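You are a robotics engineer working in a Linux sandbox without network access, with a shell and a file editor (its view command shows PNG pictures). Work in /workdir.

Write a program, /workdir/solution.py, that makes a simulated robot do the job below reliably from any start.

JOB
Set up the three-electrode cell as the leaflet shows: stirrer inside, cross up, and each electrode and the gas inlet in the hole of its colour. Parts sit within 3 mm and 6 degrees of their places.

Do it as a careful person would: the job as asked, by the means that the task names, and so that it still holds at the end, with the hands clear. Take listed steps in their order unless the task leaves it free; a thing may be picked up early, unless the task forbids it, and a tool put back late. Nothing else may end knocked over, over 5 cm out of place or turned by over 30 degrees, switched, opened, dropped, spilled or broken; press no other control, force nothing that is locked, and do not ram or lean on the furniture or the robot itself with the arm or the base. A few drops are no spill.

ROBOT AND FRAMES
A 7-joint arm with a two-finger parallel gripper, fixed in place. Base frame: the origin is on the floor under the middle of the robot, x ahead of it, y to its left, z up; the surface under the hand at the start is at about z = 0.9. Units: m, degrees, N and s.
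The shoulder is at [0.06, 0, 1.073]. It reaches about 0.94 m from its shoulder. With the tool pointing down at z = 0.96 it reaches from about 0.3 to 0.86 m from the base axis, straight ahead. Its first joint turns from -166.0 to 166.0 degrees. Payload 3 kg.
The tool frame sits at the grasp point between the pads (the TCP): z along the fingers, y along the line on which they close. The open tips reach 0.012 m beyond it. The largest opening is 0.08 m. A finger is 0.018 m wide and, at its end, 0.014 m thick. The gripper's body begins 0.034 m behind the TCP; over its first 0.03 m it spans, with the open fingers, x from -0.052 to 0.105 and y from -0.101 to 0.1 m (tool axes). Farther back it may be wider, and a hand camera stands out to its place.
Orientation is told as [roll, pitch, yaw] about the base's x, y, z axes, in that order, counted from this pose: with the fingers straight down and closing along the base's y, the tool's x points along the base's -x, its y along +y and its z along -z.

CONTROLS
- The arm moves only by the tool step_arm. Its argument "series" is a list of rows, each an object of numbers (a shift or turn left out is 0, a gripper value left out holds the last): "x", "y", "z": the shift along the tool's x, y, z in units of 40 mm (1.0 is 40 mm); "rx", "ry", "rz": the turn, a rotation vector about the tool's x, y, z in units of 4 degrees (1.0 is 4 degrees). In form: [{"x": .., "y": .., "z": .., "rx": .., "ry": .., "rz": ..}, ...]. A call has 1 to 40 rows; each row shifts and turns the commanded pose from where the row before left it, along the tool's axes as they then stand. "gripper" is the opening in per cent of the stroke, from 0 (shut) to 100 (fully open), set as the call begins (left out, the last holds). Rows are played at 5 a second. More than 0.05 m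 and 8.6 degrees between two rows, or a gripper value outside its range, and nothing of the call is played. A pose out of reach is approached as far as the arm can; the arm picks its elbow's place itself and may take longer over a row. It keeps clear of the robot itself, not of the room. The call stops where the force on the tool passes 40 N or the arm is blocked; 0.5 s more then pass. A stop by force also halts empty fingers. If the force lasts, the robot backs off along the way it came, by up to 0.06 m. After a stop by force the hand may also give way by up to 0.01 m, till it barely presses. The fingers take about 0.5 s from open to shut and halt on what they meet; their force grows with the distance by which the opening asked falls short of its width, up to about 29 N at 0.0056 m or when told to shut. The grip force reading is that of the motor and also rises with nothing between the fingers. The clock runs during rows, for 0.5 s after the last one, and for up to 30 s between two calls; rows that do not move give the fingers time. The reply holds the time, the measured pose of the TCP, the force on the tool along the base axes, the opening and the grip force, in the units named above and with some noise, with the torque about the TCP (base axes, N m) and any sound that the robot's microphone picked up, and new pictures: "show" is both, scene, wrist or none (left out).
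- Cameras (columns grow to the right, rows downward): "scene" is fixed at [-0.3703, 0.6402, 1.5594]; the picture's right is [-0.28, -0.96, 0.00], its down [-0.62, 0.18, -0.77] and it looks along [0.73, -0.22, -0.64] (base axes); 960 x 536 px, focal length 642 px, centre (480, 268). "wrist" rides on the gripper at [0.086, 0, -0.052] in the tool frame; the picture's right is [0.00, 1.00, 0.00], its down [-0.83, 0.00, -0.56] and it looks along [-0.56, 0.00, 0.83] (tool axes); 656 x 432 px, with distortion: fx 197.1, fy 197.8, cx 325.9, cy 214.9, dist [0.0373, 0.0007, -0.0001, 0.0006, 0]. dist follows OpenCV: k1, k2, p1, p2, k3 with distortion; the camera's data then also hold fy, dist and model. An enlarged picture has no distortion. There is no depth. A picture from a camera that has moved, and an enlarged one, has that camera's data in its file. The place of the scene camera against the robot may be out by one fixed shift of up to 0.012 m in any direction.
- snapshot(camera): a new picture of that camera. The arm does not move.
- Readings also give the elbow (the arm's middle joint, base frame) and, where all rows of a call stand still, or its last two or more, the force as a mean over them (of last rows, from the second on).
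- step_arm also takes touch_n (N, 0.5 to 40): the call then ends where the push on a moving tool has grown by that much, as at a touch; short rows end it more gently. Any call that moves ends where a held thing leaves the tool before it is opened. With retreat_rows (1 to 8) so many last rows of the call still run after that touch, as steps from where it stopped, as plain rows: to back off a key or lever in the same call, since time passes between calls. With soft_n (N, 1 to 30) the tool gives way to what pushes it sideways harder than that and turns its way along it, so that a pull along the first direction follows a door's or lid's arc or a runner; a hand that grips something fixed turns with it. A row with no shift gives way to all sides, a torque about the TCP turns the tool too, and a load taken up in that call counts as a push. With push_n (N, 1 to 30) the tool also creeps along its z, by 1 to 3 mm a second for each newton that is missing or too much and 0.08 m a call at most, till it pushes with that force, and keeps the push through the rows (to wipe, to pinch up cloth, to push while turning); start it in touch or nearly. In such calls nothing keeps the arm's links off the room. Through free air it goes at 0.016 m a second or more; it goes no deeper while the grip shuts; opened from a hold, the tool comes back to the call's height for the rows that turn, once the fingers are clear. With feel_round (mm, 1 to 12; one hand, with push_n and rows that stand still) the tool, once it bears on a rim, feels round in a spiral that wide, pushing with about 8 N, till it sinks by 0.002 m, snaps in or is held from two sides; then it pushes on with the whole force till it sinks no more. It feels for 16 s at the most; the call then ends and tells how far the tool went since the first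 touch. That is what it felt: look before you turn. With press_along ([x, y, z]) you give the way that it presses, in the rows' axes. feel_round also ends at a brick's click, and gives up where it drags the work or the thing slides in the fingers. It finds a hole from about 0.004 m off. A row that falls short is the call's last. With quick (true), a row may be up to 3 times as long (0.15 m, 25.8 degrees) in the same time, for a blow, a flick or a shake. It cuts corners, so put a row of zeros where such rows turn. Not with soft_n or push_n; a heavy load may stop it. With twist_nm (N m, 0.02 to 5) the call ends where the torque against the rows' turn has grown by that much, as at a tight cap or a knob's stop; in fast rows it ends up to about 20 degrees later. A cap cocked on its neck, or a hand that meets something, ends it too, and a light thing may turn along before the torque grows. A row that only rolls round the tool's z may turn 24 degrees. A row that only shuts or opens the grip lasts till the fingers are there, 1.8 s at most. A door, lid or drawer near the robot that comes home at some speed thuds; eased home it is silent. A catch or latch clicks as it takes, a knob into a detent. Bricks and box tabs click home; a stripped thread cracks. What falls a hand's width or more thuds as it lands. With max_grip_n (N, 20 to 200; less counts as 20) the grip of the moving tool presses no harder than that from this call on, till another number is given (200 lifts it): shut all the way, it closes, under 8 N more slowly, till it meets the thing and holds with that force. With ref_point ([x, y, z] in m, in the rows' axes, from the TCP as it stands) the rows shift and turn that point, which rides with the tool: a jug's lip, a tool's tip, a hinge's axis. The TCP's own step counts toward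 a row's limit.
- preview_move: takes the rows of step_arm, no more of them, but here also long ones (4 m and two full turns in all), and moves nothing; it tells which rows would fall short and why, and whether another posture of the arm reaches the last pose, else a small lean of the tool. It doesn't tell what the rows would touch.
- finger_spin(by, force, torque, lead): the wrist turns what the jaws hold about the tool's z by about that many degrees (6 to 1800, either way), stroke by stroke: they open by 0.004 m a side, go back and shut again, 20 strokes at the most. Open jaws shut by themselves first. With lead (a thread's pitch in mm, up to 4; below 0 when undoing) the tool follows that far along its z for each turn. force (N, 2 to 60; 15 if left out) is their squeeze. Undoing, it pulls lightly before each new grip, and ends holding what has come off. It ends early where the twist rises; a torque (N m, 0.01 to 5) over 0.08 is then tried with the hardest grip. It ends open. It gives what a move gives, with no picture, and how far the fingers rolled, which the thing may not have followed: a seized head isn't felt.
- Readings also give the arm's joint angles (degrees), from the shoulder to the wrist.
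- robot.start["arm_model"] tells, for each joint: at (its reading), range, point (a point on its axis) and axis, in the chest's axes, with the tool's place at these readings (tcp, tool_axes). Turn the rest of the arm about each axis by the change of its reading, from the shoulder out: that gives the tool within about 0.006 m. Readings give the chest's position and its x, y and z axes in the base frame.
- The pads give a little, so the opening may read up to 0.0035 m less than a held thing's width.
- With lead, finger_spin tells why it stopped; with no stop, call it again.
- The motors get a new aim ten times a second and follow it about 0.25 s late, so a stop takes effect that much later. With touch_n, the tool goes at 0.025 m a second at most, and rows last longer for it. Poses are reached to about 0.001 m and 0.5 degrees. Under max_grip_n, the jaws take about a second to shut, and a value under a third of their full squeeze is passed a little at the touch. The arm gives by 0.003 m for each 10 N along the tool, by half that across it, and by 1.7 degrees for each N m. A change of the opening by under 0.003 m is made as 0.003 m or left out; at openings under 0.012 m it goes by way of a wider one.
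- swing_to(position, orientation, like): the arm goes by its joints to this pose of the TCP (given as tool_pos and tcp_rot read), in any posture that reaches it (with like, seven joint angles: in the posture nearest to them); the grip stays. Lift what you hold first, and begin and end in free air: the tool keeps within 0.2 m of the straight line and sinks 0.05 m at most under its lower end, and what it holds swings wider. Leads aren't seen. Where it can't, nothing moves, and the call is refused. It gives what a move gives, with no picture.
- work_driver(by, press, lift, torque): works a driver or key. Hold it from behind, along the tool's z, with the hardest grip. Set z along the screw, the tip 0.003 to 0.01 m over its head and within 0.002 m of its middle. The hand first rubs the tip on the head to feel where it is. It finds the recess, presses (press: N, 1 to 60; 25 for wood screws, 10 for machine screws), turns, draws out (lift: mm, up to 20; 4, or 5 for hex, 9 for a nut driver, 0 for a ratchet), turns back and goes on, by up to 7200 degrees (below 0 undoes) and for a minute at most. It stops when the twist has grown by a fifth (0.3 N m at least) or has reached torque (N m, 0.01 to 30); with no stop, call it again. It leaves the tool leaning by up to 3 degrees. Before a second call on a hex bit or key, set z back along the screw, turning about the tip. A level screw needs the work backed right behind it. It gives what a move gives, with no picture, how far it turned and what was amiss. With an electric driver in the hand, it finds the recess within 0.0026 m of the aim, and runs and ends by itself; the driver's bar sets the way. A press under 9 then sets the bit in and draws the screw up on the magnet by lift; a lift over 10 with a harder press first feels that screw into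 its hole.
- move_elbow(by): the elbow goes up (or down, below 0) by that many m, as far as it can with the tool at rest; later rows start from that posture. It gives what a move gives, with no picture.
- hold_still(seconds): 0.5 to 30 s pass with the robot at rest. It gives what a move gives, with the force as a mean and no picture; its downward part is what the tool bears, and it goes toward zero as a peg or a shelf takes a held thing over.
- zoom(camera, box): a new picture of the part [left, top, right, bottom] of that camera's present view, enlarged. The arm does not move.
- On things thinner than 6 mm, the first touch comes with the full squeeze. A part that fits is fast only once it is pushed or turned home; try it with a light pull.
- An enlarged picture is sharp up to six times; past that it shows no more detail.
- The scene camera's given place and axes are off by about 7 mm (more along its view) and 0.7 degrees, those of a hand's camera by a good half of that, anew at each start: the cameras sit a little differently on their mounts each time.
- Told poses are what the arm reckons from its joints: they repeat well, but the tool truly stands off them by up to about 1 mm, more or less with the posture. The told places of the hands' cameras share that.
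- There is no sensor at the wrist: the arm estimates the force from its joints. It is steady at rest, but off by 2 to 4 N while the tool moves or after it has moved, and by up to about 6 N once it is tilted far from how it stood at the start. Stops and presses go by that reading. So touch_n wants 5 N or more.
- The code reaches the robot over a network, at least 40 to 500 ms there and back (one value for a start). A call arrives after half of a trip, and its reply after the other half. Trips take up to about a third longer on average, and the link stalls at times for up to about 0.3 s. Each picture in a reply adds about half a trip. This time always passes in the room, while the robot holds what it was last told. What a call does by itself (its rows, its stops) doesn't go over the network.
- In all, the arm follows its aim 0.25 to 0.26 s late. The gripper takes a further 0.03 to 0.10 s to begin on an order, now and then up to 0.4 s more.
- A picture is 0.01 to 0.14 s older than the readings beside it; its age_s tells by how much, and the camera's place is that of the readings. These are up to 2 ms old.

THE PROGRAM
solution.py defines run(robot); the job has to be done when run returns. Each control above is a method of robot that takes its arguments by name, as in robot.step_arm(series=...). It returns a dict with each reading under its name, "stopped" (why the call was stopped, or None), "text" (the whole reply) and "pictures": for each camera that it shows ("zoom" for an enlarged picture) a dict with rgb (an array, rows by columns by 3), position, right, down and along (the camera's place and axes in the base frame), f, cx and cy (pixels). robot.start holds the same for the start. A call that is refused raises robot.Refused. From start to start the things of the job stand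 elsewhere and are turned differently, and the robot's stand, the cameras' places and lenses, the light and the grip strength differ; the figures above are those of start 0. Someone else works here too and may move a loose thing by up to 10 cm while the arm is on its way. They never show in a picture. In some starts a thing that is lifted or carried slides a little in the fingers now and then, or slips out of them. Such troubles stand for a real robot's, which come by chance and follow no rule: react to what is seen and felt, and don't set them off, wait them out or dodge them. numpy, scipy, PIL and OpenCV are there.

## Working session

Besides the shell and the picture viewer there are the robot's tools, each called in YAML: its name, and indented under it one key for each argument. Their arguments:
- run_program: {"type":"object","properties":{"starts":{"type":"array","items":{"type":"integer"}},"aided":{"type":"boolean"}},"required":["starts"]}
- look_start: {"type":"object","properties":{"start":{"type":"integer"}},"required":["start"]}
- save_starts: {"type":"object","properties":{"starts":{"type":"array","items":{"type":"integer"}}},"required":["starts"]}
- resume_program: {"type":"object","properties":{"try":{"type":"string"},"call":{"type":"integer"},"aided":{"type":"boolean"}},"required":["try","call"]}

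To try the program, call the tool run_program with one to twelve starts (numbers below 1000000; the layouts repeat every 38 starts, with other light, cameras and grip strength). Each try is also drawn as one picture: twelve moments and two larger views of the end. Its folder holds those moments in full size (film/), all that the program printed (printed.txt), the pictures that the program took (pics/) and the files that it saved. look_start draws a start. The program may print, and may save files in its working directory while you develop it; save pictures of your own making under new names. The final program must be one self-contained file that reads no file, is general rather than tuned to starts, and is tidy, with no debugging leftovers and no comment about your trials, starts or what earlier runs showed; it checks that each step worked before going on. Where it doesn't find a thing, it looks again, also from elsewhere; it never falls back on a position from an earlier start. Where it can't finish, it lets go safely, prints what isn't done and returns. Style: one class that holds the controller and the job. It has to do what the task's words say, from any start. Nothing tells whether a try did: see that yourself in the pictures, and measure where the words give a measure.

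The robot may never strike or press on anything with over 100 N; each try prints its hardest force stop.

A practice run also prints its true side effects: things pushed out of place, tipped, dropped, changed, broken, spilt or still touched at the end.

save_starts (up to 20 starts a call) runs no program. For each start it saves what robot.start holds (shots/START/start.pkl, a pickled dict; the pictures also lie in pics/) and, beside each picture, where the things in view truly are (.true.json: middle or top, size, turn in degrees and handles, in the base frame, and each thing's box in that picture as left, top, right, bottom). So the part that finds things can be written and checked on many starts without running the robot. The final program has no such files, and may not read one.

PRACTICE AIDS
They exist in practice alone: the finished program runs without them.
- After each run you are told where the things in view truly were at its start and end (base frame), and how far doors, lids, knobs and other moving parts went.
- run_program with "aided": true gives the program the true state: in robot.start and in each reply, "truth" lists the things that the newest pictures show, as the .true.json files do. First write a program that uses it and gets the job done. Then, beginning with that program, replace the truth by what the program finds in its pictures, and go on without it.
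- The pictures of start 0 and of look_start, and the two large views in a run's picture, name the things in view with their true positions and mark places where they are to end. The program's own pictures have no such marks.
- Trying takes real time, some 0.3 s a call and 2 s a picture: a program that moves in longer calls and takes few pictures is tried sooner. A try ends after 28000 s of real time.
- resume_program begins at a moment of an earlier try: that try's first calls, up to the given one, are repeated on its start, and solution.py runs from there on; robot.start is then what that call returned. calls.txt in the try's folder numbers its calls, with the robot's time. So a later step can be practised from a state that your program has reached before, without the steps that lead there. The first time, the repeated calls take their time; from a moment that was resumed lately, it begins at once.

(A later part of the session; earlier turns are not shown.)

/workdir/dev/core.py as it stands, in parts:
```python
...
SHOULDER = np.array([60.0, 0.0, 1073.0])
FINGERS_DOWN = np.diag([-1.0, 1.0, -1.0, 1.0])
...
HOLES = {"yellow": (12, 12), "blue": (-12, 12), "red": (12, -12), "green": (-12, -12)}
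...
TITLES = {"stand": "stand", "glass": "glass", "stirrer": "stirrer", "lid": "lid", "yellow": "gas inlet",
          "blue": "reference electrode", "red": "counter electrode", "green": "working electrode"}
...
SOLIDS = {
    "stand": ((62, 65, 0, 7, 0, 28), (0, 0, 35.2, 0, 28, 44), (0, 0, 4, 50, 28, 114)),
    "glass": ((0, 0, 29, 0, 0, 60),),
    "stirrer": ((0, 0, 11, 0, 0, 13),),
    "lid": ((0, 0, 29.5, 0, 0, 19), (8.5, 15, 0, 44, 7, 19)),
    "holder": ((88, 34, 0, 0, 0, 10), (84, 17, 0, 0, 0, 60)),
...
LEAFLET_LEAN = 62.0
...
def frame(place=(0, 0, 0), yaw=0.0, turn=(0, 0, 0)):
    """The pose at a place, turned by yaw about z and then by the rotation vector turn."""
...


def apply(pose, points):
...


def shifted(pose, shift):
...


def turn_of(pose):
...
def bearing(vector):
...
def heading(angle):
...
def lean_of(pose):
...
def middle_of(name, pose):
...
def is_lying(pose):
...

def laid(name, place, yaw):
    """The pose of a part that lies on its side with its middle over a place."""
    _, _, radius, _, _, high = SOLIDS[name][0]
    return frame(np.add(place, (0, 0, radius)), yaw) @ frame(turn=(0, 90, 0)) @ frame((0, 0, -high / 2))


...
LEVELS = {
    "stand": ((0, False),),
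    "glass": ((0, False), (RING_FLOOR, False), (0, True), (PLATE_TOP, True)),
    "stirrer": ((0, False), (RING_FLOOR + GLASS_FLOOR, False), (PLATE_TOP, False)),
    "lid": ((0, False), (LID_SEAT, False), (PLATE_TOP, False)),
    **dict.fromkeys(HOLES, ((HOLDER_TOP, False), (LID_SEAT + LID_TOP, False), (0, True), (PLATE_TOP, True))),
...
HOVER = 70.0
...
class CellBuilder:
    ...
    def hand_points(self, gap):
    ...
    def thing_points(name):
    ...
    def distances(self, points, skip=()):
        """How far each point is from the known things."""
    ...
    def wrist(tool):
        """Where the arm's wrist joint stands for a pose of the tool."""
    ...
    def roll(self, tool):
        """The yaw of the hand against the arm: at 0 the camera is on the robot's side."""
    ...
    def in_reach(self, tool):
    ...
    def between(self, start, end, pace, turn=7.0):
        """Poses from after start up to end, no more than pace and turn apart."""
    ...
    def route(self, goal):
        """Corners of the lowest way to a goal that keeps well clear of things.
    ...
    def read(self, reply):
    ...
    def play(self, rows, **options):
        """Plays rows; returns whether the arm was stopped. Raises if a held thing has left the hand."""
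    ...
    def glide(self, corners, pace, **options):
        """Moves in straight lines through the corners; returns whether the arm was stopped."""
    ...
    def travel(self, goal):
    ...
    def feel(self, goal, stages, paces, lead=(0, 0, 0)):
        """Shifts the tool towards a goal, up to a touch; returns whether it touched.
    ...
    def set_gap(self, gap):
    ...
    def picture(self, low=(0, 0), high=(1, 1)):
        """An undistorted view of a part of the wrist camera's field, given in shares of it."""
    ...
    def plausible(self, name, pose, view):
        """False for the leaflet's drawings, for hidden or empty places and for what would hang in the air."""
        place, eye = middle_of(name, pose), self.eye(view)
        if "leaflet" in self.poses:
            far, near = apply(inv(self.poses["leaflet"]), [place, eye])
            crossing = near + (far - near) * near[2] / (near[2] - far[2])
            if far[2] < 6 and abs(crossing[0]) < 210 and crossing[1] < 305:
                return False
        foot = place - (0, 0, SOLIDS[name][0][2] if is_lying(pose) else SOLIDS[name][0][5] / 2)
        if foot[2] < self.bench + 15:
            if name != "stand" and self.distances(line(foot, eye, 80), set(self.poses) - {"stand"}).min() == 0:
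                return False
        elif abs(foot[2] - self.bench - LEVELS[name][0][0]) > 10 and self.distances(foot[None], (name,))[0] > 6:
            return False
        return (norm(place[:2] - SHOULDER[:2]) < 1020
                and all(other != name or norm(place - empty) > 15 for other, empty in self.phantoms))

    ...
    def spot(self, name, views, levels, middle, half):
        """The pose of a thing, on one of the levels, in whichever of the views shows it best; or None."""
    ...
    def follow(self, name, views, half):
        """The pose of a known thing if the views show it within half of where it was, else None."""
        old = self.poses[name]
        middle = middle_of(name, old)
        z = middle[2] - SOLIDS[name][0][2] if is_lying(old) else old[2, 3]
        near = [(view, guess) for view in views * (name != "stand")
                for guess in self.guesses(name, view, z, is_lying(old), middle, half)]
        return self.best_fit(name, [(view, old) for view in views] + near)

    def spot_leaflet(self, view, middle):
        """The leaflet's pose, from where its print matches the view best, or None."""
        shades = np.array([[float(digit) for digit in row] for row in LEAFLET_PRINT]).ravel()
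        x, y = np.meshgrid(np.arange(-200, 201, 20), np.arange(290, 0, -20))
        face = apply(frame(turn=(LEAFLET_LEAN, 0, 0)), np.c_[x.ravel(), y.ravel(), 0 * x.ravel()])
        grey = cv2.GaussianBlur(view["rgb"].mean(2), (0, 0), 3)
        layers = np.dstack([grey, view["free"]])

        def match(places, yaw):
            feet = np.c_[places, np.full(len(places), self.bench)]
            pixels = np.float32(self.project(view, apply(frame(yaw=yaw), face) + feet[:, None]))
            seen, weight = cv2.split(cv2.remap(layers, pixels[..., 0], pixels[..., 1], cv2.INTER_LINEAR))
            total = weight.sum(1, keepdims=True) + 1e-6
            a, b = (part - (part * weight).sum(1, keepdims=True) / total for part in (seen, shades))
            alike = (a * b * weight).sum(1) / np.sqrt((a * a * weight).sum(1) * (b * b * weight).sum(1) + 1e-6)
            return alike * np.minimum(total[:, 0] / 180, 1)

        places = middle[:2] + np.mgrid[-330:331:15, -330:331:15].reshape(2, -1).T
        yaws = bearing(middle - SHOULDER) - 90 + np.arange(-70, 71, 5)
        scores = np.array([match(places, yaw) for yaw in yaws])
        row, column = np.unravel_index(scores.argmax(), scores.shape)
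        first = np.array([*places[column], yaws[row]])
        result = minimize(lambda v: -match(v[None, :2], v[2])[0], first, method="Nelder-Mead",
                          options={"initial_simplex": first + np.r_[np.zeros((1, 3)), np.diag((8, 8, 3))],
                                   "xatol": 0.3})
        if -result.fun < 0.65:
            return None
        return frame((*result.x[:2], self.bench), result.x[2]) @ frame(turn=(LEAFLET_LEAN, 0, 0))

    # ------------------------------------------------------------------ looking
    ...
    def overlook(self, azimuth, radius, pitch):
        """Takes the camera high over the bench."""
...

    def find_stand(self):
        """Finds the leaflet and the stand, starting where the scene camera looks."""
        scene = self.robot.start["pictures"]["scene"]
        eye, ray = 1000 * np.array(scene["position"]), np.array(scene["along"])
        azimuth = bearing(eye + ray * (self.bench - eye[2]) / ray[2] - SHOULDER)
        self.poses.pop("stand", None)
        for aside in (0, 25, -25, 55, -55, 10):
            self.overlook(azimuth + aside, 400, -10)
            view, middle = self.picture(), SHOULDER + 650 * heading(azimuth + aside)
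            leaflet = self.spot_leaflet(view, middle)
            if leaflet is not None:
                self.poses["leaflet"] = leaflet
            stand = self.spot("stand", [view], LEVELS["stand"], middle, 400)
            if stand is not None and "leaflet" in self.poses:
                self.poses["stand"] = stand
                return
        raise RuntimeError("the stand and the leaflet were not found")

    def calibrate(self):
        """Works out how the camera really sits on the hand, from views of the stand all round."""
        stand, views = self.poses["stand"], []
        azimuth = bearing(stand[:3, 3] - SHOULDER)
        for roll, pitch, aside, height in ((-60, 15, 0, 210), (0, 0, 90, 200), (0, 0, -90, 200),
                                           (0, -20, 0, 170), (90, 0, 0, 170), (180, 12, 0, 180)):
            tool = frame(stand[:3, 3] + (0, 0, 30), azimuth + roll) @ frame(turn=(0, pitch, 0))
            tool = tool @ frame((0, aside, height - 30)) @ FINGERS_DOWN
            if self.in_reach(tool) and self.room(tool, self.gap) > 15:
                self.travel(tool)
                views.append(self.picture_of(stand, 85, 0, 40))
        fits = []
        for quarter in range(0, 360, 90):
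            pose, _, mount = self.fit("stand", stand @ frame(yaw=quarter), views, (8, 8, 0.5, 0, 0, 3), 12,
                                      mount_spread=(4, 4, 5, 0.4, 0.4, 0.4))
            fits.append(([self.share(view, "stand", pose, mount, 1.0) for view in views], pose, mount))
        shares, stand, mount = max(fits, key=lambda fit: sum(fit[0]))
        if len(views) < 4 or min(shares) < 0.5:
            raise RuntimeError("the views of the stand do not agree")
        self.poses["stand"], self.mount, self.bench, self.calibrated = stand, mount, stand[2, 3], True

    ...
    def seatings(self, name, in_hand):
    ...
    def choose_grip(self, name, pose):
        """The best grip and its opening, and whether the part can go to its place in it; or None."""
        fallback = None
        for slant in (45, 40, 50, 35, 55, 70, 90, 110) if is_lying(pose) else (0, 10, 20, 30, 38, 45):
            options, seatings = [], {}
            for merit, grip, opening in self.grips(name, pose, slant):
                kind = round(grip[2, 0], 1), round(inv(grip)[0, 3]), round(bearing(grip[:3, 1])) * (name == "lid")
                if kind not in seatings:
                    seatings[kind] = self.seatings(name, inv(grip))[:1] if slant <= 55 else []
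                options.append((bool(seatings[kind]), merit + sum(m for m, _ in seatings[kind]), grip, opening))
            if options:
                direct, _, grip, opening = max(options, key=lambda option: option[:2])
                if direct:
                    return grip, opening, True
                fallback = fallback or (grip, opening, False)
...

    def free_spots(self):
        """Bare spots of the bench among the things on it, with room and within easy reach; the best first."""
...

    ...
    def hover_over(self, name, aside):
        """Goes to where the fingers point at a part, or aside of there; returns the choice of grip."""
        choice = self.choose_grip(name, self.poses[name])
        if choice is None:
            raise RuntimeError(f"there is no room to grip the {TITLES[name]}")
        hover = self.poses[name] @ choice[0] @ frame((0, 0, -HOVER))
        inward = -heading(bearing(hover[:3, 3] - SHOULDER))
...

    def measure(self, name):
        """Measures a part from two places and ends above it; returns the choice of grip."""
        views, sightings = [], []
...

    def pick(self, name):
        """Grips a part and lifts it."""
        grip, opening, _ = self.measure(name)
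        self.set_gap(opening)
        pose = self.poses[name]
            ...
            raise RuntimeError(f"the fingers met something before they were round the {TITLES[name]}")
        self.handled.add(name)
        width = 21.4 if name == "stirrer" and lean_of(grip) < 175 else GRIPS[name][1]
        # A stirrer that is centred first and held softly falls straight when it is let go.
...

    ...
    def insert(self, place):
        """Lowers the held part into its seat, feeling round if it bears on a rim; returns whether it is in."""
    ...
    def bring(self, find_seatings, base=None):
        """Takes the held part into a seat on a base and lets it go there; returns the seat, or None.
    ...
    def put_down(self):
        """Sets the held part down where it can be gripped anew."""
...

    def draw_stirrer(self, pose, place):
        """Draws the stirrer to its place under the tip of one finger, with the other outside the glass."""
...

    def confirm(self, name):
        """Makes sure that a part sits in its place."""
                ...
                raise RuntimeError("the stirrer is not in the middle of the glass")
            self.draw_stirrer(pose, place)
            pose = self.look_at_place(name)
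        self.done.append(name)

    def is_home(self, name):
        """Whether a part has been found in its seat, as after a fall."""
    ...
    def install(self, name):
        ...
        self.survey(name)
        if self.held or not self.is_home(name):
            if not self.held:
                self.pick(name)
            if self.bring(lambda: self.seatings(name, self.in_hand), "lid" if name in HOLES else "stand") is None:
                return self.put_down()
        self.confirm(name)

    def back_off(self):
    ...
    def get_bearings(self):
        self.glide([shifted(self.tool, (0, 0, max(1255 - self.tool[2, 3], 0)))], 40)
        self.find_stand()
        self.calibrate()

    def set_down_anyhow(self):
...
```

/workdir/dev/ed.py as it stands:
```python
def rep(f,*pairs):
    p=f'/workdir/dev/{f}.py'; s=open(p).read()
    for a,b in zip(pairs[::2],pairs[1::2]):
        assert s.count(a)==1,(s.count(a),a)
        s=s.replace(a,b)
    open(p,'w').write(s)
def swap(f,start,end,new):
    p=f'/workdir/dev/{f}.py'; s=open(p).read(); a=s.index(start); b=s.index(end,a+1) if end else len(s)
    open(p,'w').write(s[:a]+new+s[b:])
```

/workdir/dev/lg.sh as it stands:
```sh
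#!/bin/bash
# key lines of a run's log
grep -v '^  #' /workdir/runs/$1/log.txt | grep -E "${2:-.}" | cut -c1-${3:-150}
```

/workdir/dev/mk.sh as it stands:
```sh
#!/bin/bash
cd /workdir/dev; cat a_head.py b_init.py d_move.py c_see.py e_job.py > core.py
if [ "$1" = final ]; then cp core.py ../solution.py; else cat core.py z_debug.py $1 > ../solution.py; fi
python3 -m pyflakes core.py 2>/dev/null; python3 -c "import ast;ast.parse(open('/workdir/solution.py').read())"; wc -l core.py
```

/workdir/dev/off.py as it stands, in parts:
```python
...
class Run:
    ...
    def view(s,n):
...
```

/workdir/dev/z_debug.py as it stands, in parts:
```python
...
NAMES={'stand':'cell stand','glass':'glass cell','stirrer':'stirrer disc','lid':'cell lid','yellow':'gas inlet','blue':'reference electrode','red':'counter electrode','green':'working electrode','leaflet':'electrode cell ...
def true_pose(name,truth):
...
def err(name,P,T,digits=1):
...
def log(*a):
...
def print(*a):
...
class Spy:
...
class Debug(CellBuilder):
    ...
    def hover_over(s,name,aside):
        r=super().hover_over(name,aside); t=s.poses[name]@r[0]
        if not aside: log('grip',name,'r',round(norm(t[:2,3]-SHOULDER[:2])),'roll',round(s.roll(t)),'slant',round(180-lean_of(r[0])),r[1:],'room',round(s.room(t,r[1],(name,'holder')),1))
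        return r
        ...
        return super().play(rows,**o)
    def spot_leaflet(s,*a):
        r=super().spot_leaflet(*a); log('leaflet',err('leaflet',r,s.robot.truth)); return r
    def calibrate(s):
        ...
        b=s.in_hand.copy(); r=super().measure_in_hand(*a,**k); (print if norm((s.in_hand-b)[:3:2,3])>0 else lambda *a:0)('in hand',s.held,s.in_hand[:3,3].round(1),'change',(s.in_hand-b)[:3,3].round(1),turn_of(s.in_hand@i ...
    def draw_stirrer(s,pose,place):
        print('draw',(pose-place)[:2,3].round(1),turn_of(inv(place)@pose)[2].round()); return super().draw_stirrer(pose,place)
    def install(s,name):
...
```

```bash
cd /workdir; python3 - <<'E'
import sys; sys.path.insert(0,'dev')
from ed import *
rep('a_head','''def laid(name, place, yaw):''','''def half_height(name, pose):
    _, _, radius, _, _, high = SOLIDS[name][0]
    return radius if is_lying(pose) else high / 2


def laid(name, place, yaw):''')
rep('c_see','foot = place - (0, 0, SOLIDS[name][0][2] if is_lying(pose) else SOLIDS[name][0][5] / 2)','foot = place - (0, 0, half_height(name, pose))',
'z = middle[2] - SOLIDS[name][0][2] if is_lying(old) else old[2, 3]','z = middle[2] - half_height(name, old)')
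rep('e_job','else (0, 10, 20, 30, 38, 45):','else (0, 10, 20, 30, 38, 45, 52):',
'''    def free_spots(self):''','''    def choose_press(self, name, pose, place, gap):
        """How best to rest one finger tip on a part's top and draw it to a place, as a grip; or None."""
        top = middle_of(name, pose) + (0, 0, half_height(name, pose))
        in_glass = name == "stirrer" and self.is_home(name)
        near = (name, "glass", "stand") if in_glass else (name,)
        for slant in (0,) if in_glass else (0, 25, 45, 52):
            options = []
            for pitch, yaw, side, lead in itertools.product({slant, -slant}, range(0, 360, 10), (1, -1), (-3, 0, 3)):
                tip = np.array([-9 * np.sign(pitch), side * (gap / 2 + 7 + lead), 12])
                grip = inv(pose) @ frame(top, yaw) @ frame(turn=(0, pitch, 0)) @ FINGERS_DOWN @ frame(-tip)
                way = [end @ grip @ frame((0, 0, -back)) for end in (pose, place) for back in (0, HOVER)]
                if all(map(self.in_reach, way)):
                    room = min(self.room(tool, gap, near) for tool in way)
                    if in_glass:
                        finger = apply(inv(place) @ pose @ grip, (self.finger + (0, gap / 2, 0)) * (1, side, 1))
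                        room = min(room, 26.4 - norm(finger[:, :2], axis=1).max())
                    options.append((min(room, 15) - abs(lead) / 10, grip))
            room, grip = max(options, key=lambda option: option[0], default=(0, None))
            if room > 1:
                return grip
        return None

    def choose_draw(self, name, pose):
        """For a part that can't be gripped where it is: a press, its opening and a place where it can; or None."""
        points, options = apply(pose, self.thing_points(name)), []
        for length, angle in itertools.product((45, 80), range(0, 360, 30)):
            shift = length * heading(angle)
            first, *later = (self.distances(points + share * shift, (name,)).min() for share in (0, 0.3, 0.6, 1))
            outward = norm((pose[:3, 3] + shift - SHOULDER)[:2])
            if min(later) > min(first, 3):
                options.append((min(later[-1], 100) - max(outward - 780, 0), shifted(pose, shift)))
        for _, place in sorted(options, key=lambda option: -option[0])[:6]:
            press = self.choose_press(name, pose, place, 80)
            if press is not None and self.choose_grip(name, place):
                return press, 80, place
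        return None

    def choose_hold(self, name):
        """How to take hold of a part: a grip and its opening, and the place to draw it to if it is only a press."""
        pose = self.poses[name]
        grip = self.choose_grip(name, pose)
        if grip:
            return (*grip[:2], None)
        draw = (is_lying(pose) or name in ("stirrer", "lid")) and self.choose_draw(name, pose)
        if not draw:
            raise RuntimeError(f"there is no room to grip the {TITLES[name]}")
        return draw

    def free_spots(self):''',
'''aside of there; returns the choice of grip."""
        choice = self.choose_grip(name, self.poses[name])
        if choice is None:
            raise RuntimeError(f"there is no room to grip the {TITLES[name]}")
''','''aside of there; returns the choice of hold."""
        choice = self.choose_hold(name)
''','ends above it; returns the choice of grip.','ends above it; returns the choice of hold.',
'''    def pick(self, name):
        """Grips a part and lifts it."""
        grip, opening, _ = self.measure(name)
''','''    def draw(self, pose, press, place):
        """Draws a part from its pose to a place under the tip of one finger."""
        goal = pose @ press
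        self.feel(goal, [-48 * goal[:3, 2], (0, 0, 5), (0, 0, -2)], (4, 4, 1))
        if (self.tool - goal)[2, 3] < 2:
            self.glide([place @ inv(pose) @ self.tool], 1.5, touch_n=15.0)
        self.glide([shifted(self.tool, (0, 0, 5)), self.tool @ frame((0, 0, -60))], 8)

    def pick(self, name, grip, opening):
        """Grips a part and lifts it."""
''','''            self.draw_stirrer(pose, place)
''','''            press = self.choose_press(name, pose, place, 56)
            if press is None:
                raise RuntimeError("there is no room to centre the stirrer")
            self.set_gap(56)
            self.travel(pose @ press @ frame((0, 0, -60)))
            self.draw(pose, press, place)
''','''        if self.held or not self.is_home(name):
            if not self.held:
                self.pick(name)
            if self.bring(lambda: self.seatings(name, self.in_hand), "lid" if name in HOLES else "stand") is None:
                return self.put_down()
        self.confirm(name)
''','''        if not self.held and not self.is_home(name):
            grip, opening, place = self.measure(name)
            self.handled.add(name)
            if place is not None:
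                return self.draw(self.poses[name], grip, place)
            self.pick(name, grip, opening)
        base = "lid" if name in HOLES else "stand"
        if self.held and self.bring(lambda: self.seatings(name, self.in_hand), base) is None:
            return self.put_down()
        self.confirm(name)
''','''        self.handled.add(name)
        width =''','''        width =''')
swap('e_job','    def draw_stirrer','    def confirm','')
rep('z_debug','''    def draw_stirrer(s,pose,place):
        print('draw',(pose-place)[:2,3].round(1),turn_of(inv(place)@pose)[2].round()); return super().draw_stirrer(pose,place)''','''    def draw(s,pose,press,place):
        print('draw',s.robot.cur,(place-pose)[:2,3].round(1),turn_of(inv(place)@pose)[2].round(),'slant',round(180-lean_of(pose@press))); return super().draw(pose,press,place)''',
"round(180-lean_of(r[0])),r[1:],","round(180-lean_of(r[0])),r[1],r[2] is None,")
E
cat > /tmp/t6.py <<'E'
exec(open('dev/off.py').read())
for run,name in (('028_start1','stirrer'),('028_start12','lid')):
    R=Run(run); c=R.c
    m=[m for m in R.meta.values() if name in m['poses'] and 'glass' in m['poses'] and ('lid' in m['poses'])][-1 if name=='lid' else 12]
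    R.view(m['n']); t=time.time()
    g,o,p=c.choose_hold(name); T=c.poses[name]@g
    print(run,'t',round(time.time()-t,1),None if p is None else (p-c.poses[name])[:2,3].round(),'slant',180-lean_of(T),'roll',c.roll(T),'room',c.room(T,80,(name,)),'wrist',norm(c.wrist(T)-SHOULDER))
    print(np.round(apply(T,[(9,47,12),(-9,47,12),(9,-47,12),(-9,-47,12)])-c.poses[name][:3,3],1))
    if p is not None: print(c.choose_grip(name,p)[1:])
E
python3 /tmp/t6.py
```

```text
Traceback (most recent call last):
  File "/tmp/t6.py", line 6, in <module>
    g,o,p=c.choose_hold(name); T=c.poses[name]@g
          ~~~~~~~~~~~~~^^^^^^
  File "/workdir/dev/core.py", line 971, in choose_hold
    raise RuntimeError(f"there is no room to grip the {TITLES[name]}")
RuntimeError: there is no room to grip the stirrer
```

```bash
cd /workdir; cat > /tmp/t7.py <<'E'
exec(open('dev/off.py').read())
R=Run('028_start1'); c=R.c; name='stirrer'
m=[m for m in R.meta.values() if name in m['poses'] and 'glass' in m['poses'] and ('lid' in m['poses'])][12]
R.view(m['n']); pose=c.poses[name]; print(pose[:3,3],list(c.poses))
top=middle_of(name,pose)+(0,0,6.5)
for slant in (30,38,45,52,58):
    res=[]
    for pitch,yaw,side in itertools.product({slant,-slant},range(0,360,10),(1,-1)):
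        tip=np.array([-9*np.sign(pitch),side*47,12]); T=frame(top,yaw)@frame(turn=(0,pitch,0))@FINGERS_DOWN@frame(-tip)
        low=apply(T,[(9,0,12),(-9,0,12)])[:,2]
        d=norm(c.wrist(T)-SHOULDER)
        if d<730: res.append((round(c.room(T,80,(name,)),1),round(c.room(T@frame((0,0,-70)),80,(name,)),1),round(d),round(c.roll(T)),pitch,yaw,side,low.round().tolist(),round(c.wrist(T)[2]-900)))
    print(slant); [print('  ',r) for r in sorted(res)[::-1][:5]]
E
python3 /tmp/t7.py
```

```text
[448.97820132 825.84207319 899.72980348] ['leaflet', 'stand', 'lid', 'yellow', 'blue', 'red', 'green', 'holder', 'glass', 'stirrer']
30
   (np.float64(0.0), np.float64(0.0), 726, 223, 30, 290, 1, [922.0, 913.0], 180)
   (np.float64(0.0), np.float64(0.0), 726, 192, 30, 260, 1, [922.0, 913.0], 165)
   (np.float64(0.0), np.float64(0.0), 726, 168, 30, 230, -1, [922.0, 913.0], 164)
   (np.float64(0.0), np.float64(0.0), 726, 137, 30, 200, -1, [922.0, 913.0], 180)
   (np.float64(0.0), np.float64(0.0), 726, 43, -30, 110, -1, [913.0, 922.0], 180)
38
   (np.float64(0.0), np.float64(0.0), 723, 188, 38, 250, -1, [924.0, 913.0], 138)
   (np.float64(0.0), np.float64(0.0), 723, 172, 38, 240, 1, [924.0, 913.0], 138)
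   (np.float64(0.0), np.float64(0.0), 721, 127, 38, 190, -1, [924.0, 913.0], 169)
   (np.float64(0.0), np.float64(0.0), 721, -127, 38, 300, 1, [924.0, 913.0], 169)
   (np.float64(0.0), np.float64(0.0), 714, 182, 38, 250, 1, [924.0, 913.0], 137)
45
   (np.float64(0.0), np.float64(23.9), 729, 116, 45, 180, -1, [925.0, 913.0], 161)
   (np.float64(0.0), np.float64(7.1), 712, 127, 45, 190, -1, [925.0, 913.0], 152)
   (np.float64(0.0), np.float64(4.5), 722, 162, 45, 230, 1, [925.0, 913.0], 119)
   (np.float64(0.0), np.float64(0.0), 713, -126, 45, 300, 1, [925.0, 913.0], 152)
   (np.float64(0.0), np.float64(0.0), 711, 188, 45, 250, -1, [925.0, 913.0], 113)
52
   (np.float64(5.8), np.float64(19.3), 727, 152, 52, 220, 1, [927.0, 913.0], 107)
   (np.float64(0.3), np.float64(5.4), 713, 162, 52, 230, 1, [927.0, 913.0], 96)
   (np.float64(0.0), np.float64(30.6), 725, 116, 52, 180, -1, [927.0, 913.0], 143)
   (np.float64(0.0), np.float64(12.2), 705, 127, 52, 190, -1, [927.0, 913.0], 134)
   (np.float64(0.0), np.float64(0.0), 703, 172, 52, 240, 1, [927.0, 913.0], 88)
58
   (np.float64(2.3), np.float64(21.7), 721, 152, 58, 220, 1, [928.0, 913.0], 90)
   (np.float64(0.9), np.float64(6.1), 709, 162, 58, 230, 1, [928.0, 913.0], 77)
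   (np.float64(0.0), np.float64(35.2), 722, 116, 58, 180, -1, [928.0, 913.0], 126)
   (np.float64(0.0), np.float64(16.2), 701, 127, 58, 190, -1, [928.0, 913.0], 117)
   (np.float64(0.0), np.float64(0.0), 686, 137, 58, 200, -1, [928.0, 913.0], 108)
```

```bash
cd /workdir; cat > /tmp/t7.py <<'E'
exec(open('dev/off.py').read())
R=Run('028_start1'); c=R.c; name='stirrer'
m=[m for m in R.meta.values() if name in m['poses'] and 'glass' in m['poses'] and ('lid' in m['poses'])][12]
R.view(m['n']); pose=true_pose(name,m['truth']); c.poses['leaflet']=true_pose('leaflet',m['truth'])@frame(turn=(62,0,0))
top=middle_of(name,pose)+(0,0,6.5)
res=[]
for slant,sg,yaw,side,lead,lean in itertools.product((40,45,50,55,60),(1,-1),range(0,360,3),(1,-1),(0,4),(0,5,-5)):
    pitch=slant*sg
    tip=np.array([-9*sg,side*(47+lead),12]); T=frame(top,yaw)@frame(turn=(lean,0,0))@frame(turn=(0,pitch,0))@FINGERS_DOWN@frame(-tip)
    d=norm(c.wrist(T)-SHOULDER)
    if d<716 and -86<c.roll(T)<187:
        P=np.concatenate([c.hand_points(80)]); D=c.distances(apply(T,P),(name,)); w=c.wrist(T)
        res.append((round(float(c.room(T,80,(name,))),1),round(d),round(c.roll(T)),pitch,side,lead,lean,P[D.argmin()].round().tolist(),round(float(D.min()),1),round(apply(T,P)[:,2].min()-900),round(apply(T,c.body)[:,2].min()-900),round(w[2]-900),round(c.distances(w[None])[0])))
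for lean in (True,False): [print('  ',r) for r in sorted(res)[::-1] if 0] ; [print(r) for r in [r for r in sorted(res)[::-1] if lean or r[6]==0][:7]]; print()
E
python3 /tmp/t7.py
```

```text
(6.7, 715, 163, 50, 1, 4, 0, [32.0, 103.0, -58.0], 6.7, 13, 17, 102, 108)
(6.4, 713, 168, 50, 1, 4, 5, [-32.0, 103.0, -58.0], 7.8, 4, 11, 98, 103)
(6.3, 714, 160, 55, 1, 4, 0, [32.0, 103.0, -58.0], 9.0, 11, 11, 89, 96)
(6.3, 710, 163, 55, 1, 4, 0, [32.0, 103.0, -58.0], 7.0, 11, 11, 86, 91)
(5.2, 711, 166, 50, 1, 4, 0, [11.0, 103.0, -100.0], 5.2, 13, 17, 100, 104)
(5.2, 707, 166, 55, 1, 4, 0, [-32.0, 103.0, -58.0], 5.2, 11, 11, 82, 87)
(5.0, 715, 155, 55, 1, 4, -5, [32.0, 103.0, -58.0], 5.0, 13, 14, 92, 100)

(6.7, 715, 163, 50, 1, 4, 0, [32.0, 103.0, -58.0], 6.7, 13, 17, 102, 108)
(6.3, 714, 160, 55, 1, 4, 0, [32.0, 103.0, -58.0], 9.0, 11, 11, 89, 96)
(6.3, 710, 163, 55, 1, 4, 0, [32.0, 103.0, -58.0], 7.0, 11, 11, 86, 91)
(5.2, 711, 166, 50, 1, 4, 0, [11.0, 103.0, -100.0], 5.2, 13, 17, 100, 104)
(5.2, 707, 166, 55, 1, 4, 0, [-32.0, 103.0, -58.0], 5.2, 11, 11, 82, 87)
(5.0, 713, 160, 55, 1, 0, 0, [32.0, 103.0, -58.0], 5.0, 11, 11, 89, 95)
(3.0, 709, 163, 55, 1, 0, 0, [32.0, 103.0, -58.0], 3.0, 11, 11, 85, 91)
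```

```bash
cd /workdir; python3 - <<'E'
import sys; sys.path.insert(0,'dev')
from ed import *
rep('e_job','''for slant in (0,) if in_glass else (0, 25, 45, 52):''','for slant in (0,) if in_glass else (0, 25, 45, 50, 55):',
'range(0, 360, 10), (1, -1), (-3, 0, 3)):','range(0, 360, 4), (1, -1), (-4, 0, 4)):',
'''                way = [end @ grip @ frame((0, 0, -back)) for end in (pose, place) for back in (0, HOVER)]
                if all(map(self.in_reach, way)):
                    room = min(self.room(tool, gap, near) for tool in way)
''','''                way = [end @ grip @ frame((0, 0, -back)) for end in (pose, place) for back in (0, HOVER)]
                if all(self.in_reach(tool) and self.room(tool, gap, near) > 1 for tool in way):
                    room = min(self.room(tool, gap, near) for tool in way)
''')
E
python3 /tmp/t6.py; cat > /tmp/t8.py <<'E'
exec(open('dev/off.py').read())
for d in sorted(glob.glob('runs/028*')+glob.glob('runs/019*')+glob.glob('runs/015*')):
    R=Run(d[5:]); c=R.c; v=R.view(3); T=list(R.meta.values())[-1]['truth']
    if NAMES['leaflet'] not in T: continue
    old=[m['poses']['leaflet'] for m in R.meta.values() if 'leaflet' in m['poses']][0]
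    print(d[5:],err('leaflet',old,T),'->',err('leaflet',c.spot_leaflet(v,old[:3,3]),T))
E
python3 /tmp/t8.py
```

```text
028_start1 t 3.4 [-69. -40.] slant 54.999999999999986 roll 160.34301230184772 room 1.9391208177291617 wrist 713.0111472296405
[[  6.9   7.7  27.7]
 [  0.    0.   13. ]
 [-62.9  70.6  27.7]
 [-69.9  62.9  13. ]]
(40, False)
028_start12 t 1.3 [-69. -40.] slant 44.99999999999997 roll 137.77522637451844 room 21.295549922637576 wrist 711.8136507086014
[[ 49.8 -80.8  31.7]
 [ 38.2 -86.   19. ]
 [ 11.6   5.1  31.7]
 [ -0.1  -0.1  19. ]]
(80, True)
015_start10 -5.0 4.3 0.0 a0.6 -> -0.2 3.2 0.5 a-0.0
015_start12 -1.7 -0.6 0.0 a-0.1 -> 1.9 4.2 0.7 a-0.1
015_start13 0.3 -2.3 0.0 a-0.5 -> -1.8 4.8 -0.3 a-0.8
015_start15 -3.3 6.9 0.0 a0.4 -> 0.9 3.3 0.0 a0.2
015_start2 4.5 5.8 0.0 a-0.0 -> -0.0 5.0 0.9 a0.1
015_start3 0.6 10.8 0.0 a0.7 -> -0.8 2.7 0.5 a0.4
015_start6 4.4 4.3 0.0 a-0.3 -> -3.6 2.4 0.6 a0.5
015_start9 -5.0 0.9 0.0 a1.6 -> 1.1 0.3 0.6 a0.8
019_start10 -5.3 4.4 0.0 a0.6 -> 0.3 2.7 0.7 a0.0
019_start11 -3.6 1.9 0.0 a-1.4 -> -0.7 4.5 1.2 a-0.6
019_start14 -1.7 -3.7 0.0 a0.6 -> 1.2 3.6 0.9 a-0.4
019_start16 1.5 3.5 0.0 a0.2 -> 0.8 2.3 -0.4 a0.7
019_start17 4.5 5.9 0.0 a0.4 -> 2.1 2.1 0.4 a0.8
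019_start3 0.6 10.7 0.0 a0.9 -> 0.9 3.7 -0.3 a0.5
028_start1 -3.5 2.3 0.0 a0.2 -> 0.1 3.6 -0.3 a0.8
028_start12 -2.0 -1.2 0.0 a0.1 -> 1.4 4.1 0.8 a-0.1
028_start14 -1.2 -4.5 0.0 a0.5 -> 0.3 2.9 1.1 a-0.1
028_start18 2.7 -2.0 0.0 a-0.1 -> 0.2 2.1 0.6 a0.4
028_start19 3.1 11.7 0.0 a0.2 -> 1.5 2.8 0.5 a-0.1
028_start4 8.4 2.0 0.0 a-0.1 -> -0.2 5.1 -0.1 a-0.2
```

```bash
cd /workdir; python3 - <<'E'
import sys; sys.path.insert(0,'dev')
from ed import *
rep('c_see','np.c_[x.ravel(), y.ravel(), 0 * x.ravel()])\n','np.c_[x.ravel(), y.ravel(), 0 * x.ravel()]) + (-2, 2.5, 0)\n')
swap('e_job','    def find_stand','    def calibrate','''    def find_stand(self):
        """Finds the leaflet and the stand, starting where the scene camera looks; returns the view of them."""
        scene = self.robot.start["pictures"]["scene"]
        eye, ray = 1000 * np.array(scene["position"]), np.array(scene["along"])
        azimuth = bearing(eye + ray * (self.bench - eye[2]) / ray[2] - SHOULDER)
        self.poses.pop("stand", None)
        for aside in (0, 25, -25, 55, -55, 10):
            self.overlook(azimuth + aside, 400, -10)
            view, middle = self.picture(), SHOULDER + 650 * heading(azimuth + aside)
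            if self.find_leaflet(view, middle):
                stand = self.spot("stand", [view], LEVELS["stand"], middle, 400)
                if stand is not None:
                    self.poses["stand"] = stand
                    return view
        raise RuntimeError("the stand and the leaflet were not found")

''')
rep('e_job','''        self.find_stand()
        self.calibrate()
''','''        view = self.find_stand()
        self.calibrate()
        self.find_leaflet(view, self.poses["leaflet"][:3, 3])
''')
rep('c_see','''    def spot_leaflet(self, view, middle):
        """The leaflet's pose, from where its print matches the view best, or None."""''','''    def find_leaflet(self, view, middle):
        """Takes the leaflet's pose from where its print matches the view best; returns whether it matches."""''',
'''        if -result.fun < 0.65:
            return None
        return frame((*result.x[:2], self.bench), result.x[2]) @ frame(turn=(LEAFLET_LEAN, 0, 0))
''','''        if -result.fun > 0.65:
            self.poses["leaflet"] = frame((*result.x[:2], self.bench), result.x[2]) @ frame(turn=(LEAFLET_LEAN, 0, 0))
        return -result.fun > 0.65
''')
rep('z_debug','''    def spot_leaflet(s,*a):
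        r=super().spot_leaflet(*a); log('leaflet',err('leaflet',r,s.robot.truth)); return r''','''    def find_leaflet(s,*a):
        r=super().find_leaflet(*a); log('leaflet',r,err('leaflet',s.poses.get('leaflet'),s.robot.truth)); return r''')
E
cat > dev/x6.py <<'E'
# electrodes let go on the way
rng=np.random.default_rng(int(time.time()*1000)%100000); todo=set(HOLES); _t=Debug.travel
def travel(s,goal):
    if s.held in todo:
        name=s.held; todo.discard(name)
        path=[]; corners=s.route(goal)
        for a,b in zip([s.tool,*corners],corners):
            if norm(b-a)>1e-6: path+=s.between(a,b,30)+[b]
        rows=s.rows(path); k=int(rng.integers(0,min(7,len(rows)-1)))
        if k: s.play(rows[:k])
        s.read(s.robot.step_arm(series=rows[k:k+3],gripper=30.)); s.held=None; s.read(s.robot.hold_still(seconds=3.)); s.robot.pending=name
        raise RuntimeError(f'test drop {name} {k}')
    return _t(s,goal)
Debug.travel=travel
_s=Debug.survey
def survey(s,needed):
    try: return _s(s,needed)
    finally:
        if getattr(s.robot,'pending',None)==needed:
            T=s.robot.truth[NAMES[needed]]; s.robot.pending=None; P=s.poses.get(needed); H=inv(s.poses['holder'])
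            print('fell',apply(H,1000*np.array(T['centre'])).round(),T['tilt'],'seen',None if P is None else (apply(H@P,(0,0,-7)).round(),round(lean_of(P))))
Debug.survey=survey; Spy.pending=None
_p=builtins.print; _seen=[]
def print(*a):
    log('PRINT',*a); t=' '.join(map(str,a))
    if not t.startswith('in hand') and t not in _seen[-2:]: _p(t)
    _seen.append(t)
E
dev/mk.sh x6.py
```

```text
1284 core.py
```

run_program:
  starts: [1,12,19]
  aided: true

```text
start 1: the program ran to its end; ended at 1005 s after 400 calls; force stops 0; side effects: none; picture: runs/029_start1/film.png
truly, at the start (base frame, m): cell stand middle [0.423, 0.515, 0.957], turned -38.0 degrees; glass cell middle [0.357, 0.637, 0.93], turned -57.0 degrees; stirrer disc middle [0.45, 0.825, 0.907], turned 22.0 degrees; cell lid middle [0.27, 0.582, 0.909], turned -116.0 degrees; reference electrode middle [0.497, 0.421, 0.953], turned -33.0 degrees; working electrode middle [0.531, 0.399, 0.953], turned -33.0 degrees; gas inlet middle [0.564, 0.377, 0.954], turned -33.0 degrees; counter electrode middle [0.598, 0.356, 0.953], turned -33.0 degrees; electrode holder middle [0.547, 0.388, 0.93], turned -33.0 degrees
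truly, at the end (base frame, m): cell stand middle [0.423, 0.515, 0.957], turned -38.0 degrees; glass cell middle [0.419, 0.51, 0.96], turned 50.0 degrees; stirrer disc middle [0.418, 0.51, 0.94], turned -38.0 degrees; cell lid middle [0.427, 0.521, 0.992], turned -37.0 degrees; reference electrode middle [0.416, 0.526, 0.995], turned 44.0 degrees; working electrode middle [0.401, 0.507, 0.995], turned -42.0 degrees; gas inlet middle [0.506, 0.497, 0.922], turned 49.0 degrees; counter electrode middle [0.559, 0.564, 0.906], turned 44.0 degrees; electrode holder middle [0.547, 0.388, 0.93], turned -33.0 degrees; electrode cell leaflet middle [0.645, 0.632, 1.033], turned -36.0 degrees
Trouble: two views of the stirrer do not agree.
draw stirrer [-68.6 -40.1] -0.0 slant 50
relay stirrer
Trouble: test drop yellow 4.
fell [-93.  67.  21.] 121 seen (array([-93.,  78.,   6.]), 90)
Trouble: there is no room to grip the gas inlet.
Trouble: test drop blue 1.
fell [-61.   0.  52.] 0 seen (array([-61.,   1.,  53.]), 0)
Trouble: test drop red 5.
fell [-87. 153.   5.] 90 seen (array([-86., 155.,   6.]), 90)
Trouble: there is no room to grip the counter electrode.
Trouble: test drop green 1.
fell [-21.  -1.  52.] 0 seen (array([-21.,  -0.,  53.]), 0)
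Not in place: gas inlet, counter electrode.
cpu 537 t 1005 calls 400

start 12: the program ran to its end; ended at 365 s after 206 calls; force stops 0; side effects: none; picture: runs/029_start12/film.png
truly, at the start (base frame, m): cell stand middle [0.426, 0.556, 0.957], turned 108.0 degrees; glass cell middle [0.507, 0.424, 0.93], turned -53.0 degrees; stirrer disc middle [0.244, 0.657, 0.907], turned 173.0 degrees; cell lid middle [0.386, 0.853, 0.915], turned 94.0 degrees; reference electrode middle [0.641, 0.475, 0.953], turned -55.0 degrees; working electrode middle [0.665, 0.442, 0.953], turned -55.0 degrees; gas inlet middle [0.688, 0.41, 0.954], turned -55.0 degrees; counter electrode middle [0.711, 0.377, 0.953], turned -55.0 degrees
truly, at the end (base frame, m): cell stand middle [0.426, 0.557, 0.957], turned 107.0 degrees; glass cell middle [0.433, 0.559, 0.96], turned -83.0 degrees; stirrer disc middle [0.432, 0.56, 0.941], turned -73.0 degrees; cell lid middle [0.259, 0.67, 0.909], turned -87.0 degrees; reference electrode middle [0.641, 0.475, 0.953], turned -55.0 degrees; working electrode middle [0.665, 0.442, 0.953], turned -55.0 degrees; gas inlet middle [0.688, 0.41, 0.954], turned -55.0 degrees; counter electrode middle [0.711, 0.377, 0.953], turned -55.0 degrees
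Trouble: the glass slipped out of the fingers.
Trouble: the fingers did not close on the stirrer as they should.
feel lid
not in lid
Trouble: the stand is not where it was.
relay lid
Trouble: there is no room to put the lid down.
Not in place: lid, gas inlet, reference electrode, counter electrode, working electrode.
cpu 110 t 365 calls 206

start 19: the program ran to its end; ended at 632 s after 387 calls; force stops 0; side effects: none; picture: runs/029_start19/film.png
truly, at the start (base frame, m): cell stand middle [0.427, 0.494, 0.957], turned 40.0 degrees; glass cell middle [0.303, 0.616, 0.93], turned -60.0 degrees; stirrer disc middle [0.315, 0.407, 0.907], turned 91.0 degrees; cell lid middle [0.207, 0.529, 0.909], turned 97.0 degrees; reference electrode middle [0.477, 0.345, 0.953], turned -44.0 degrees; working electrode middle [0.506, 0.317, 0.953], turned -44.0 degrees; gas inlet middle [0.535, 0.289, 0.954], turned -44.0 degrees; counter electrode middle [0.563, 0.261, 0.953], turned -44.0 degrees; electrode holder middle [0.52, 0.303, 0.93], turned -44.0 degrees
truly, at the end (base frame, m): cell stand middle [0.427, 0.494, 0.957], turned 40.0 degrees; glass cell middle [0.432, 0.489, 0.96], turned -155.0 degrees; stirrer disc middle [0.432, 0.489, 0.94], turned 130.0 degrees; cell lid middle [0.422, 0.5, 0.992], turned 40.0 degrees; reference electrode middle [0.415, 0.49, 0.995], turned -70.0 degrees; working electrode middle [0.431, 0.472, 0.995], turned 138.0 degrees; gas inlet middle [0.611, 0.484, 0.906], turned 54.0 degrees; counter electrode middle [0.449, 0.487, 0.995], turned -65.0 degrees; electrode holder middle [0.519, 0.303, 0.93], turned -44.0 degrees; electrode cell leaflet middle [0.632, 0.619, 1.033], turned -48.0 degrees
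Trouble: test drop yellow 6.
fell [-61. 193.   6.] 90 seen (array([-58., 194.,   6.]), 90)
Trouble: there is no room to grip the gas inlet.
Trouble: test drop blue 3.
fell [-61.   0.  53.] 0 seen (array([-60.,   1.,  53.]), 0)
not in blue
Trouble: test drop red 1.
fell [59.  0. 53.] 0 seen (array([59., -0., 53.]), 0)
Trouble: test drop green 3.
fell [-101.  -90.    6.] 90 seen (array([-101.,  -89.,    6.]), 90)
relay green
Not in place: gas inlet.
cpu 182 t 632 calls 387
```

```bash
cd /workdir; dev/lg.sh 029_start12 | awk '/===== lid/{f=1} f' | grep -v -E "^spot (stand|yellow|blue|red|green)" | head -40; grep -B12 -A3 "feel lid" runs/029_start12/log.txt | cut -c1-190; grep -B6 "did not close" runs/029_start12/log.txt | cut -c1-170;  dev/lg.sh 029_start1 stirrer | head -20
```

```text
===== lid
spot lid [122, 123, 124, 125] 5 ERR 4.3 6.5 -1.9 a-0.2 lean 1.0/0
spot lid [128] 2 ERR 0.2 0.2 1.6 a-0.1 lean 0.5/0
grip lid r 917 roll 155 slant 52 80 True room 7.6
spot lid [130] 2 ERR 0.0 -0.0 1.3 a-0.1 lean 0.6/0
fit lid [128, 130] share 1.00 moved [ 0.1  0.1 -0. ] ERR 0.1 0.0 1.6 a-0.1 lean 0.6/0
see lid 137 [0.1 0.3 0.2] [ 0.1  0.  -0.1] prior ERR -0.5 -0.4 1.6 a-0.1 lean 0.6/0
fit stand [140] share 0.42 moved [-2.5 -1.8  0. ] ERR -0.6 -0.1 0.6 a0.1 lean 0.0/0
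see lid 141 [0.1 0.3 0.1] [-0.  0. -0.] prior ERR -0.8 -0.7 2.1 a-0.1 lean 0.2/0
PRINT feel lid
PRINT feel lid
PRINT not in lid
fit stand [153] share 0.39 moved [-0.5  0.9  0. ] ERR -1.1 -0.1 0.6 a0.3 lean 0.0/0
PRINT Trouble: the stand is not where it was.
===== lid
fit stand [161] share 0.43 moved [-2.8 -0.9  0. ] ERR -1.3 -0.5 0.6 a0.3 lean 0.0/0
see lid 162 [-1.4 -0.  -1.5] [  0.8 -14.9  -0.4] prior ERR 0.8 1.1 11.7 a-2.0 lean 0.3/15
PRINT in hand lid [-19.6   0.3  12.7] change [-2.6 -0.  -3.7] [  0.8 -14.9  -0.4]
PRINT relay lid
PRINT Trouble: there is no room to put the lid down.
===== lid
PRINT relay lid
PRINT Trouble: there is no room to put the lid down.
===== lid
PRINT relay lid
PRINT Trouble: there is no room to put the lid down.
===== lid
PRINT relay lid
PRINT Trouble: there is no room to put the lid down.
===== lid
PRINT relay lid
PRINT Trouble: there is no room to put the lid down.
===== lid
PRINT relay lid
PRINT Trouble: there is no room to put the lid down.
===== lid
PRINT relay lid
PRINT Trouble: there is no room to put the lid down.
===== lid
PRINT relay lid
  #135 t250 rows 4 {'touch_n': 7.0} [398.4 852.7 931.1] [-0.6, 51.8, -136.3] F [-0.2, -0.2, -3.1] w 0.0796 0.1  err [-0.2  0.7  0.5] [ 0.  0. -0.]
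  #136 t251 rows 4 {'gripper': 0.0} [398.4 852.8 931.1] [-0.6, 51.8, -136.3] F [-0.3, -0.3, -3.2] w 0.0583 32.8 mean force: [-0.33, -0.28, -3.15]
see lid 137 [0.1 0.3 0.2] [ 0.1  0.  -0.1] prior ERR -0.5 -0.4 1.6 a-0.1 lean 0.6/0
  #138 t253 rows 4  [398.9 852.7 961. ] [-0.6, 51.8, -136.3] F [-2.4, -0.2, -3.5] w 0.0583 33.4  err [-0.1 -0.4 -0.3] [ 0.  0. -0.]
  #139 t259 rows 21  [ 433.7  557.6 1054.6] [-0.1, 52.1, -122.0] F [-0.2, 0.4, -3.0] w 0.0583 32.9  err [ 0.3 -0.5 -0.4] [-0.1  0.  -0.1]
fit stand [140] share 0.42 moved [-2.5 -1.8  0. ] ERR -0.6 -0.1 0.6 a0.1 lean 0.0/0
see lid 141 [0.1 0.3 0.1] [-0.  0. -0.] prior ERR -0.8 -0.7 2.1 a-0.1 lean 0.2/0
  #142 t260 rows 2  [ 430.2  556.5 1048.2] [-0.1, 52.1, -122.1] F [0.2, -1.1, -2.8] w 0.0583 32.7  err [-0.2  0.4 -0.1] [ 0.2  0.  -0.4]
  #143 t262 rows 4 {'touch_n': 7.0} [ 430.3  556.1 1039.5] [-0.1, 52.1, -122.1] F [-0.8, 0.1, -3.6] w 0.0583 32.6  err [ 0.6  0.2 -0.3] [-0. -0.  0.]
  #144 t263 rows 3 {'touch_n': 7.0} [ 431.6  556.1 1034.3] [-0.1, 52.1, -122.1] F [0.2, 0.9, -1.8] w 0.0583 33.1  err [-0.5 -0.9 -0.3] [-0. -0.  0.]
  #145 t265 rows 7 {'touch_n': 7.0} [ 431.1  556.4 1027. ] [0.2, 52.1, -121.5] F [2.0, 2.3, 0.3] w 0.0583 32.6  err [-1.  -0.4  0.1] [-0.2 -0.   0.4]
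  #146 t268 rows 9 {'touch_n': 7.0} [ 431.3  556.1 1013.6] [0.2, 52.2, -121.4] F [1.7, -1.9, -3.7] w 0.0583 33.4 stopped in row 7: the force on the tool changed by as much as was asked; the 
PRINT feel lid
  #147 t285 rows 3 {'push_n': 9.0, 'feel_round': 2.5, 'press_along': [-0.7901550123756904, -0.0021394448742342864, 0.6129033196134631]} [ 431.3  556.6 1012.6] [-1.4, 51.8, -126.2] F [-5.2, -
  #148 t286 rows 4 {'touch_n': 7.0} [ 431.3  556.9 1012.7] [-1.7, 51.9, -126.0] F [-2.2, -3.6, -1.2] w 0.0583 33.4 stopped in row 3: the force on the tool changed by as much as was asked; th
PRINT feel lid
  #149 t292 rows 3 {'push_n': 9.0, 'feel_round': 2.5, 'press_along': [-0.7869350219613371, 0.01830513688119534, 0.6167642930443284]} [ 431.   557.3 1012.9] [-1.3, 51.8, -125.7] F [-0.4, -1.1
  #150 t293 rows 4 {'touch_n': 7.0} [ 431.   557.3 1012.9] [-1.4, 51.8, -125.8] F [0.2, -0.8, -0.2] w 0.0583 33.0 stopped in row 3: the force on the tool changed by as much as was asked; the
  #151 t295 rows 7  [ 431.9  557.6 1053.8] [-1.3, 51.8, -125.7] F [-0.4, -0.2, -4.5] w 0.0583 33.0  err [-0.2 -0.6 -0.8] [0.  0.  0.1]
  #81 t160 rows 7 {'touch_n': 7.0} [243.7 656.1 954.4] [0.1, -0.1, 128.2] F [1.2, 0.4, 0.1] w 0.0304 0.1  err [ 0.8 -0.3 -0.1] [-0. -0. -0.]
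  #82 t162 rows 5 {'touch_n': 7.0} [245.1 655.1 934.4] [0.1, -0.1, 128.2] F [0.8, 0.4, -0.2] w 0.0304 0.1  err [-0.9  0.2 -0.1] [-0. -0. -0.]
  #83 t163 rows 4 {'touch_n': 7.0} [244.7 655.4 925. ] [0.1, -0.1, 128.2] F [1.2, 0.5, 0.6] w 0.0304 0.0  err [-0.5  0.1  0.5] [-0. -0. -0.]
  #84 t164 rows 4 {'gripper': 17.5} [244.2 655.6 925.2] [0.0, -0.2, 128.2] F [1.5, 1.6, 0.5] w 0.0135 0.1 mean force: [1.37, 0.8, 1.03] | stopped in row 1: the held thing
  #85 t166 rows 4 {'gripper': 25.499999999999996} [244.2 655.4 925.2] [0.1, -0.2, 128.2] F [1.4, 1.5, -0.8] w 0.0205 0.1 mean force: [1.38, 1.46, -0.67]
  #86 t168 rows 4 {'gripper': 17.5} [244.2 655.4 925.2] [0.1, -0.2, 128.2] F [1.4, 1.5, -1.1] w 0.0137 0.1 mean force: [1.27, 1.49, -0.95]
PRINT Trouble: the fingers did not close on the stirrer as they should.
spot stirrer [19, 20, 21, 22] 53 ERR -0.2 0.3 0.5 a-1.1 lean 0.0/0
===== stirrer
spot stirrer [49, 50, 51, 52] 5 ERR -0.8 1.2 0.5 a-0.8 lean 0.0/0
spot stirrer [55] 3 ERR 0.4 -0.2 0.5 a0.4 lean 0.0/0
grip stirrer r 922 roll 164 slant 50 80 False room 4.7
spot stirrer [57] 2 ERR -0.1 -0.9 0.5 a0.4 lean 0.0/0
fit stirrer [55, 57] share 0.24 moved [0.2 0.7 0.2] ERR -0.1 -0.2 1.1 a0.3 lean 0.1/0
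PRINT Trouble: two views of the stirrer do not agree.
===== stirrer
spot stirrer [61, 62, 63, 64] 6 ERR -0.1 1.2 0.5 a0.1 lean 0.0/0
spot stirrer [67] 3 ERR 0.5 -0.3 0.5 a0.4 lean 0.0/0
grip stirrer r 922 roll 164 slant 50 80 False room 4.6
spot stirrer [69] 2 ERR 0.3 -0.6 0.5 a0.4 lean 0.0/0
fit stirrer [67, 69] share 0.66 moved [-0.5  0.4  0.8] ERR -0.2 -0.2 1.3 a0.3 lean 0.1/0
PRINT draw stirrer [-68.6 -40.1] -0.0 slant 50
===== stirrer
spot stirrer [79, 80, 81, 82] 4 ERR None
spot stirrer [80, 81, 82] 165 ERR -0.2 0.4 0.5 a0.3 lean 0.0/0
spot stirrer [85] 2 ERR -0.1 -0.4 0.5 a-0.3 lean 0.0/0
grip stirrer r 847 roll 125 slant 30 40 True room 21.7
```

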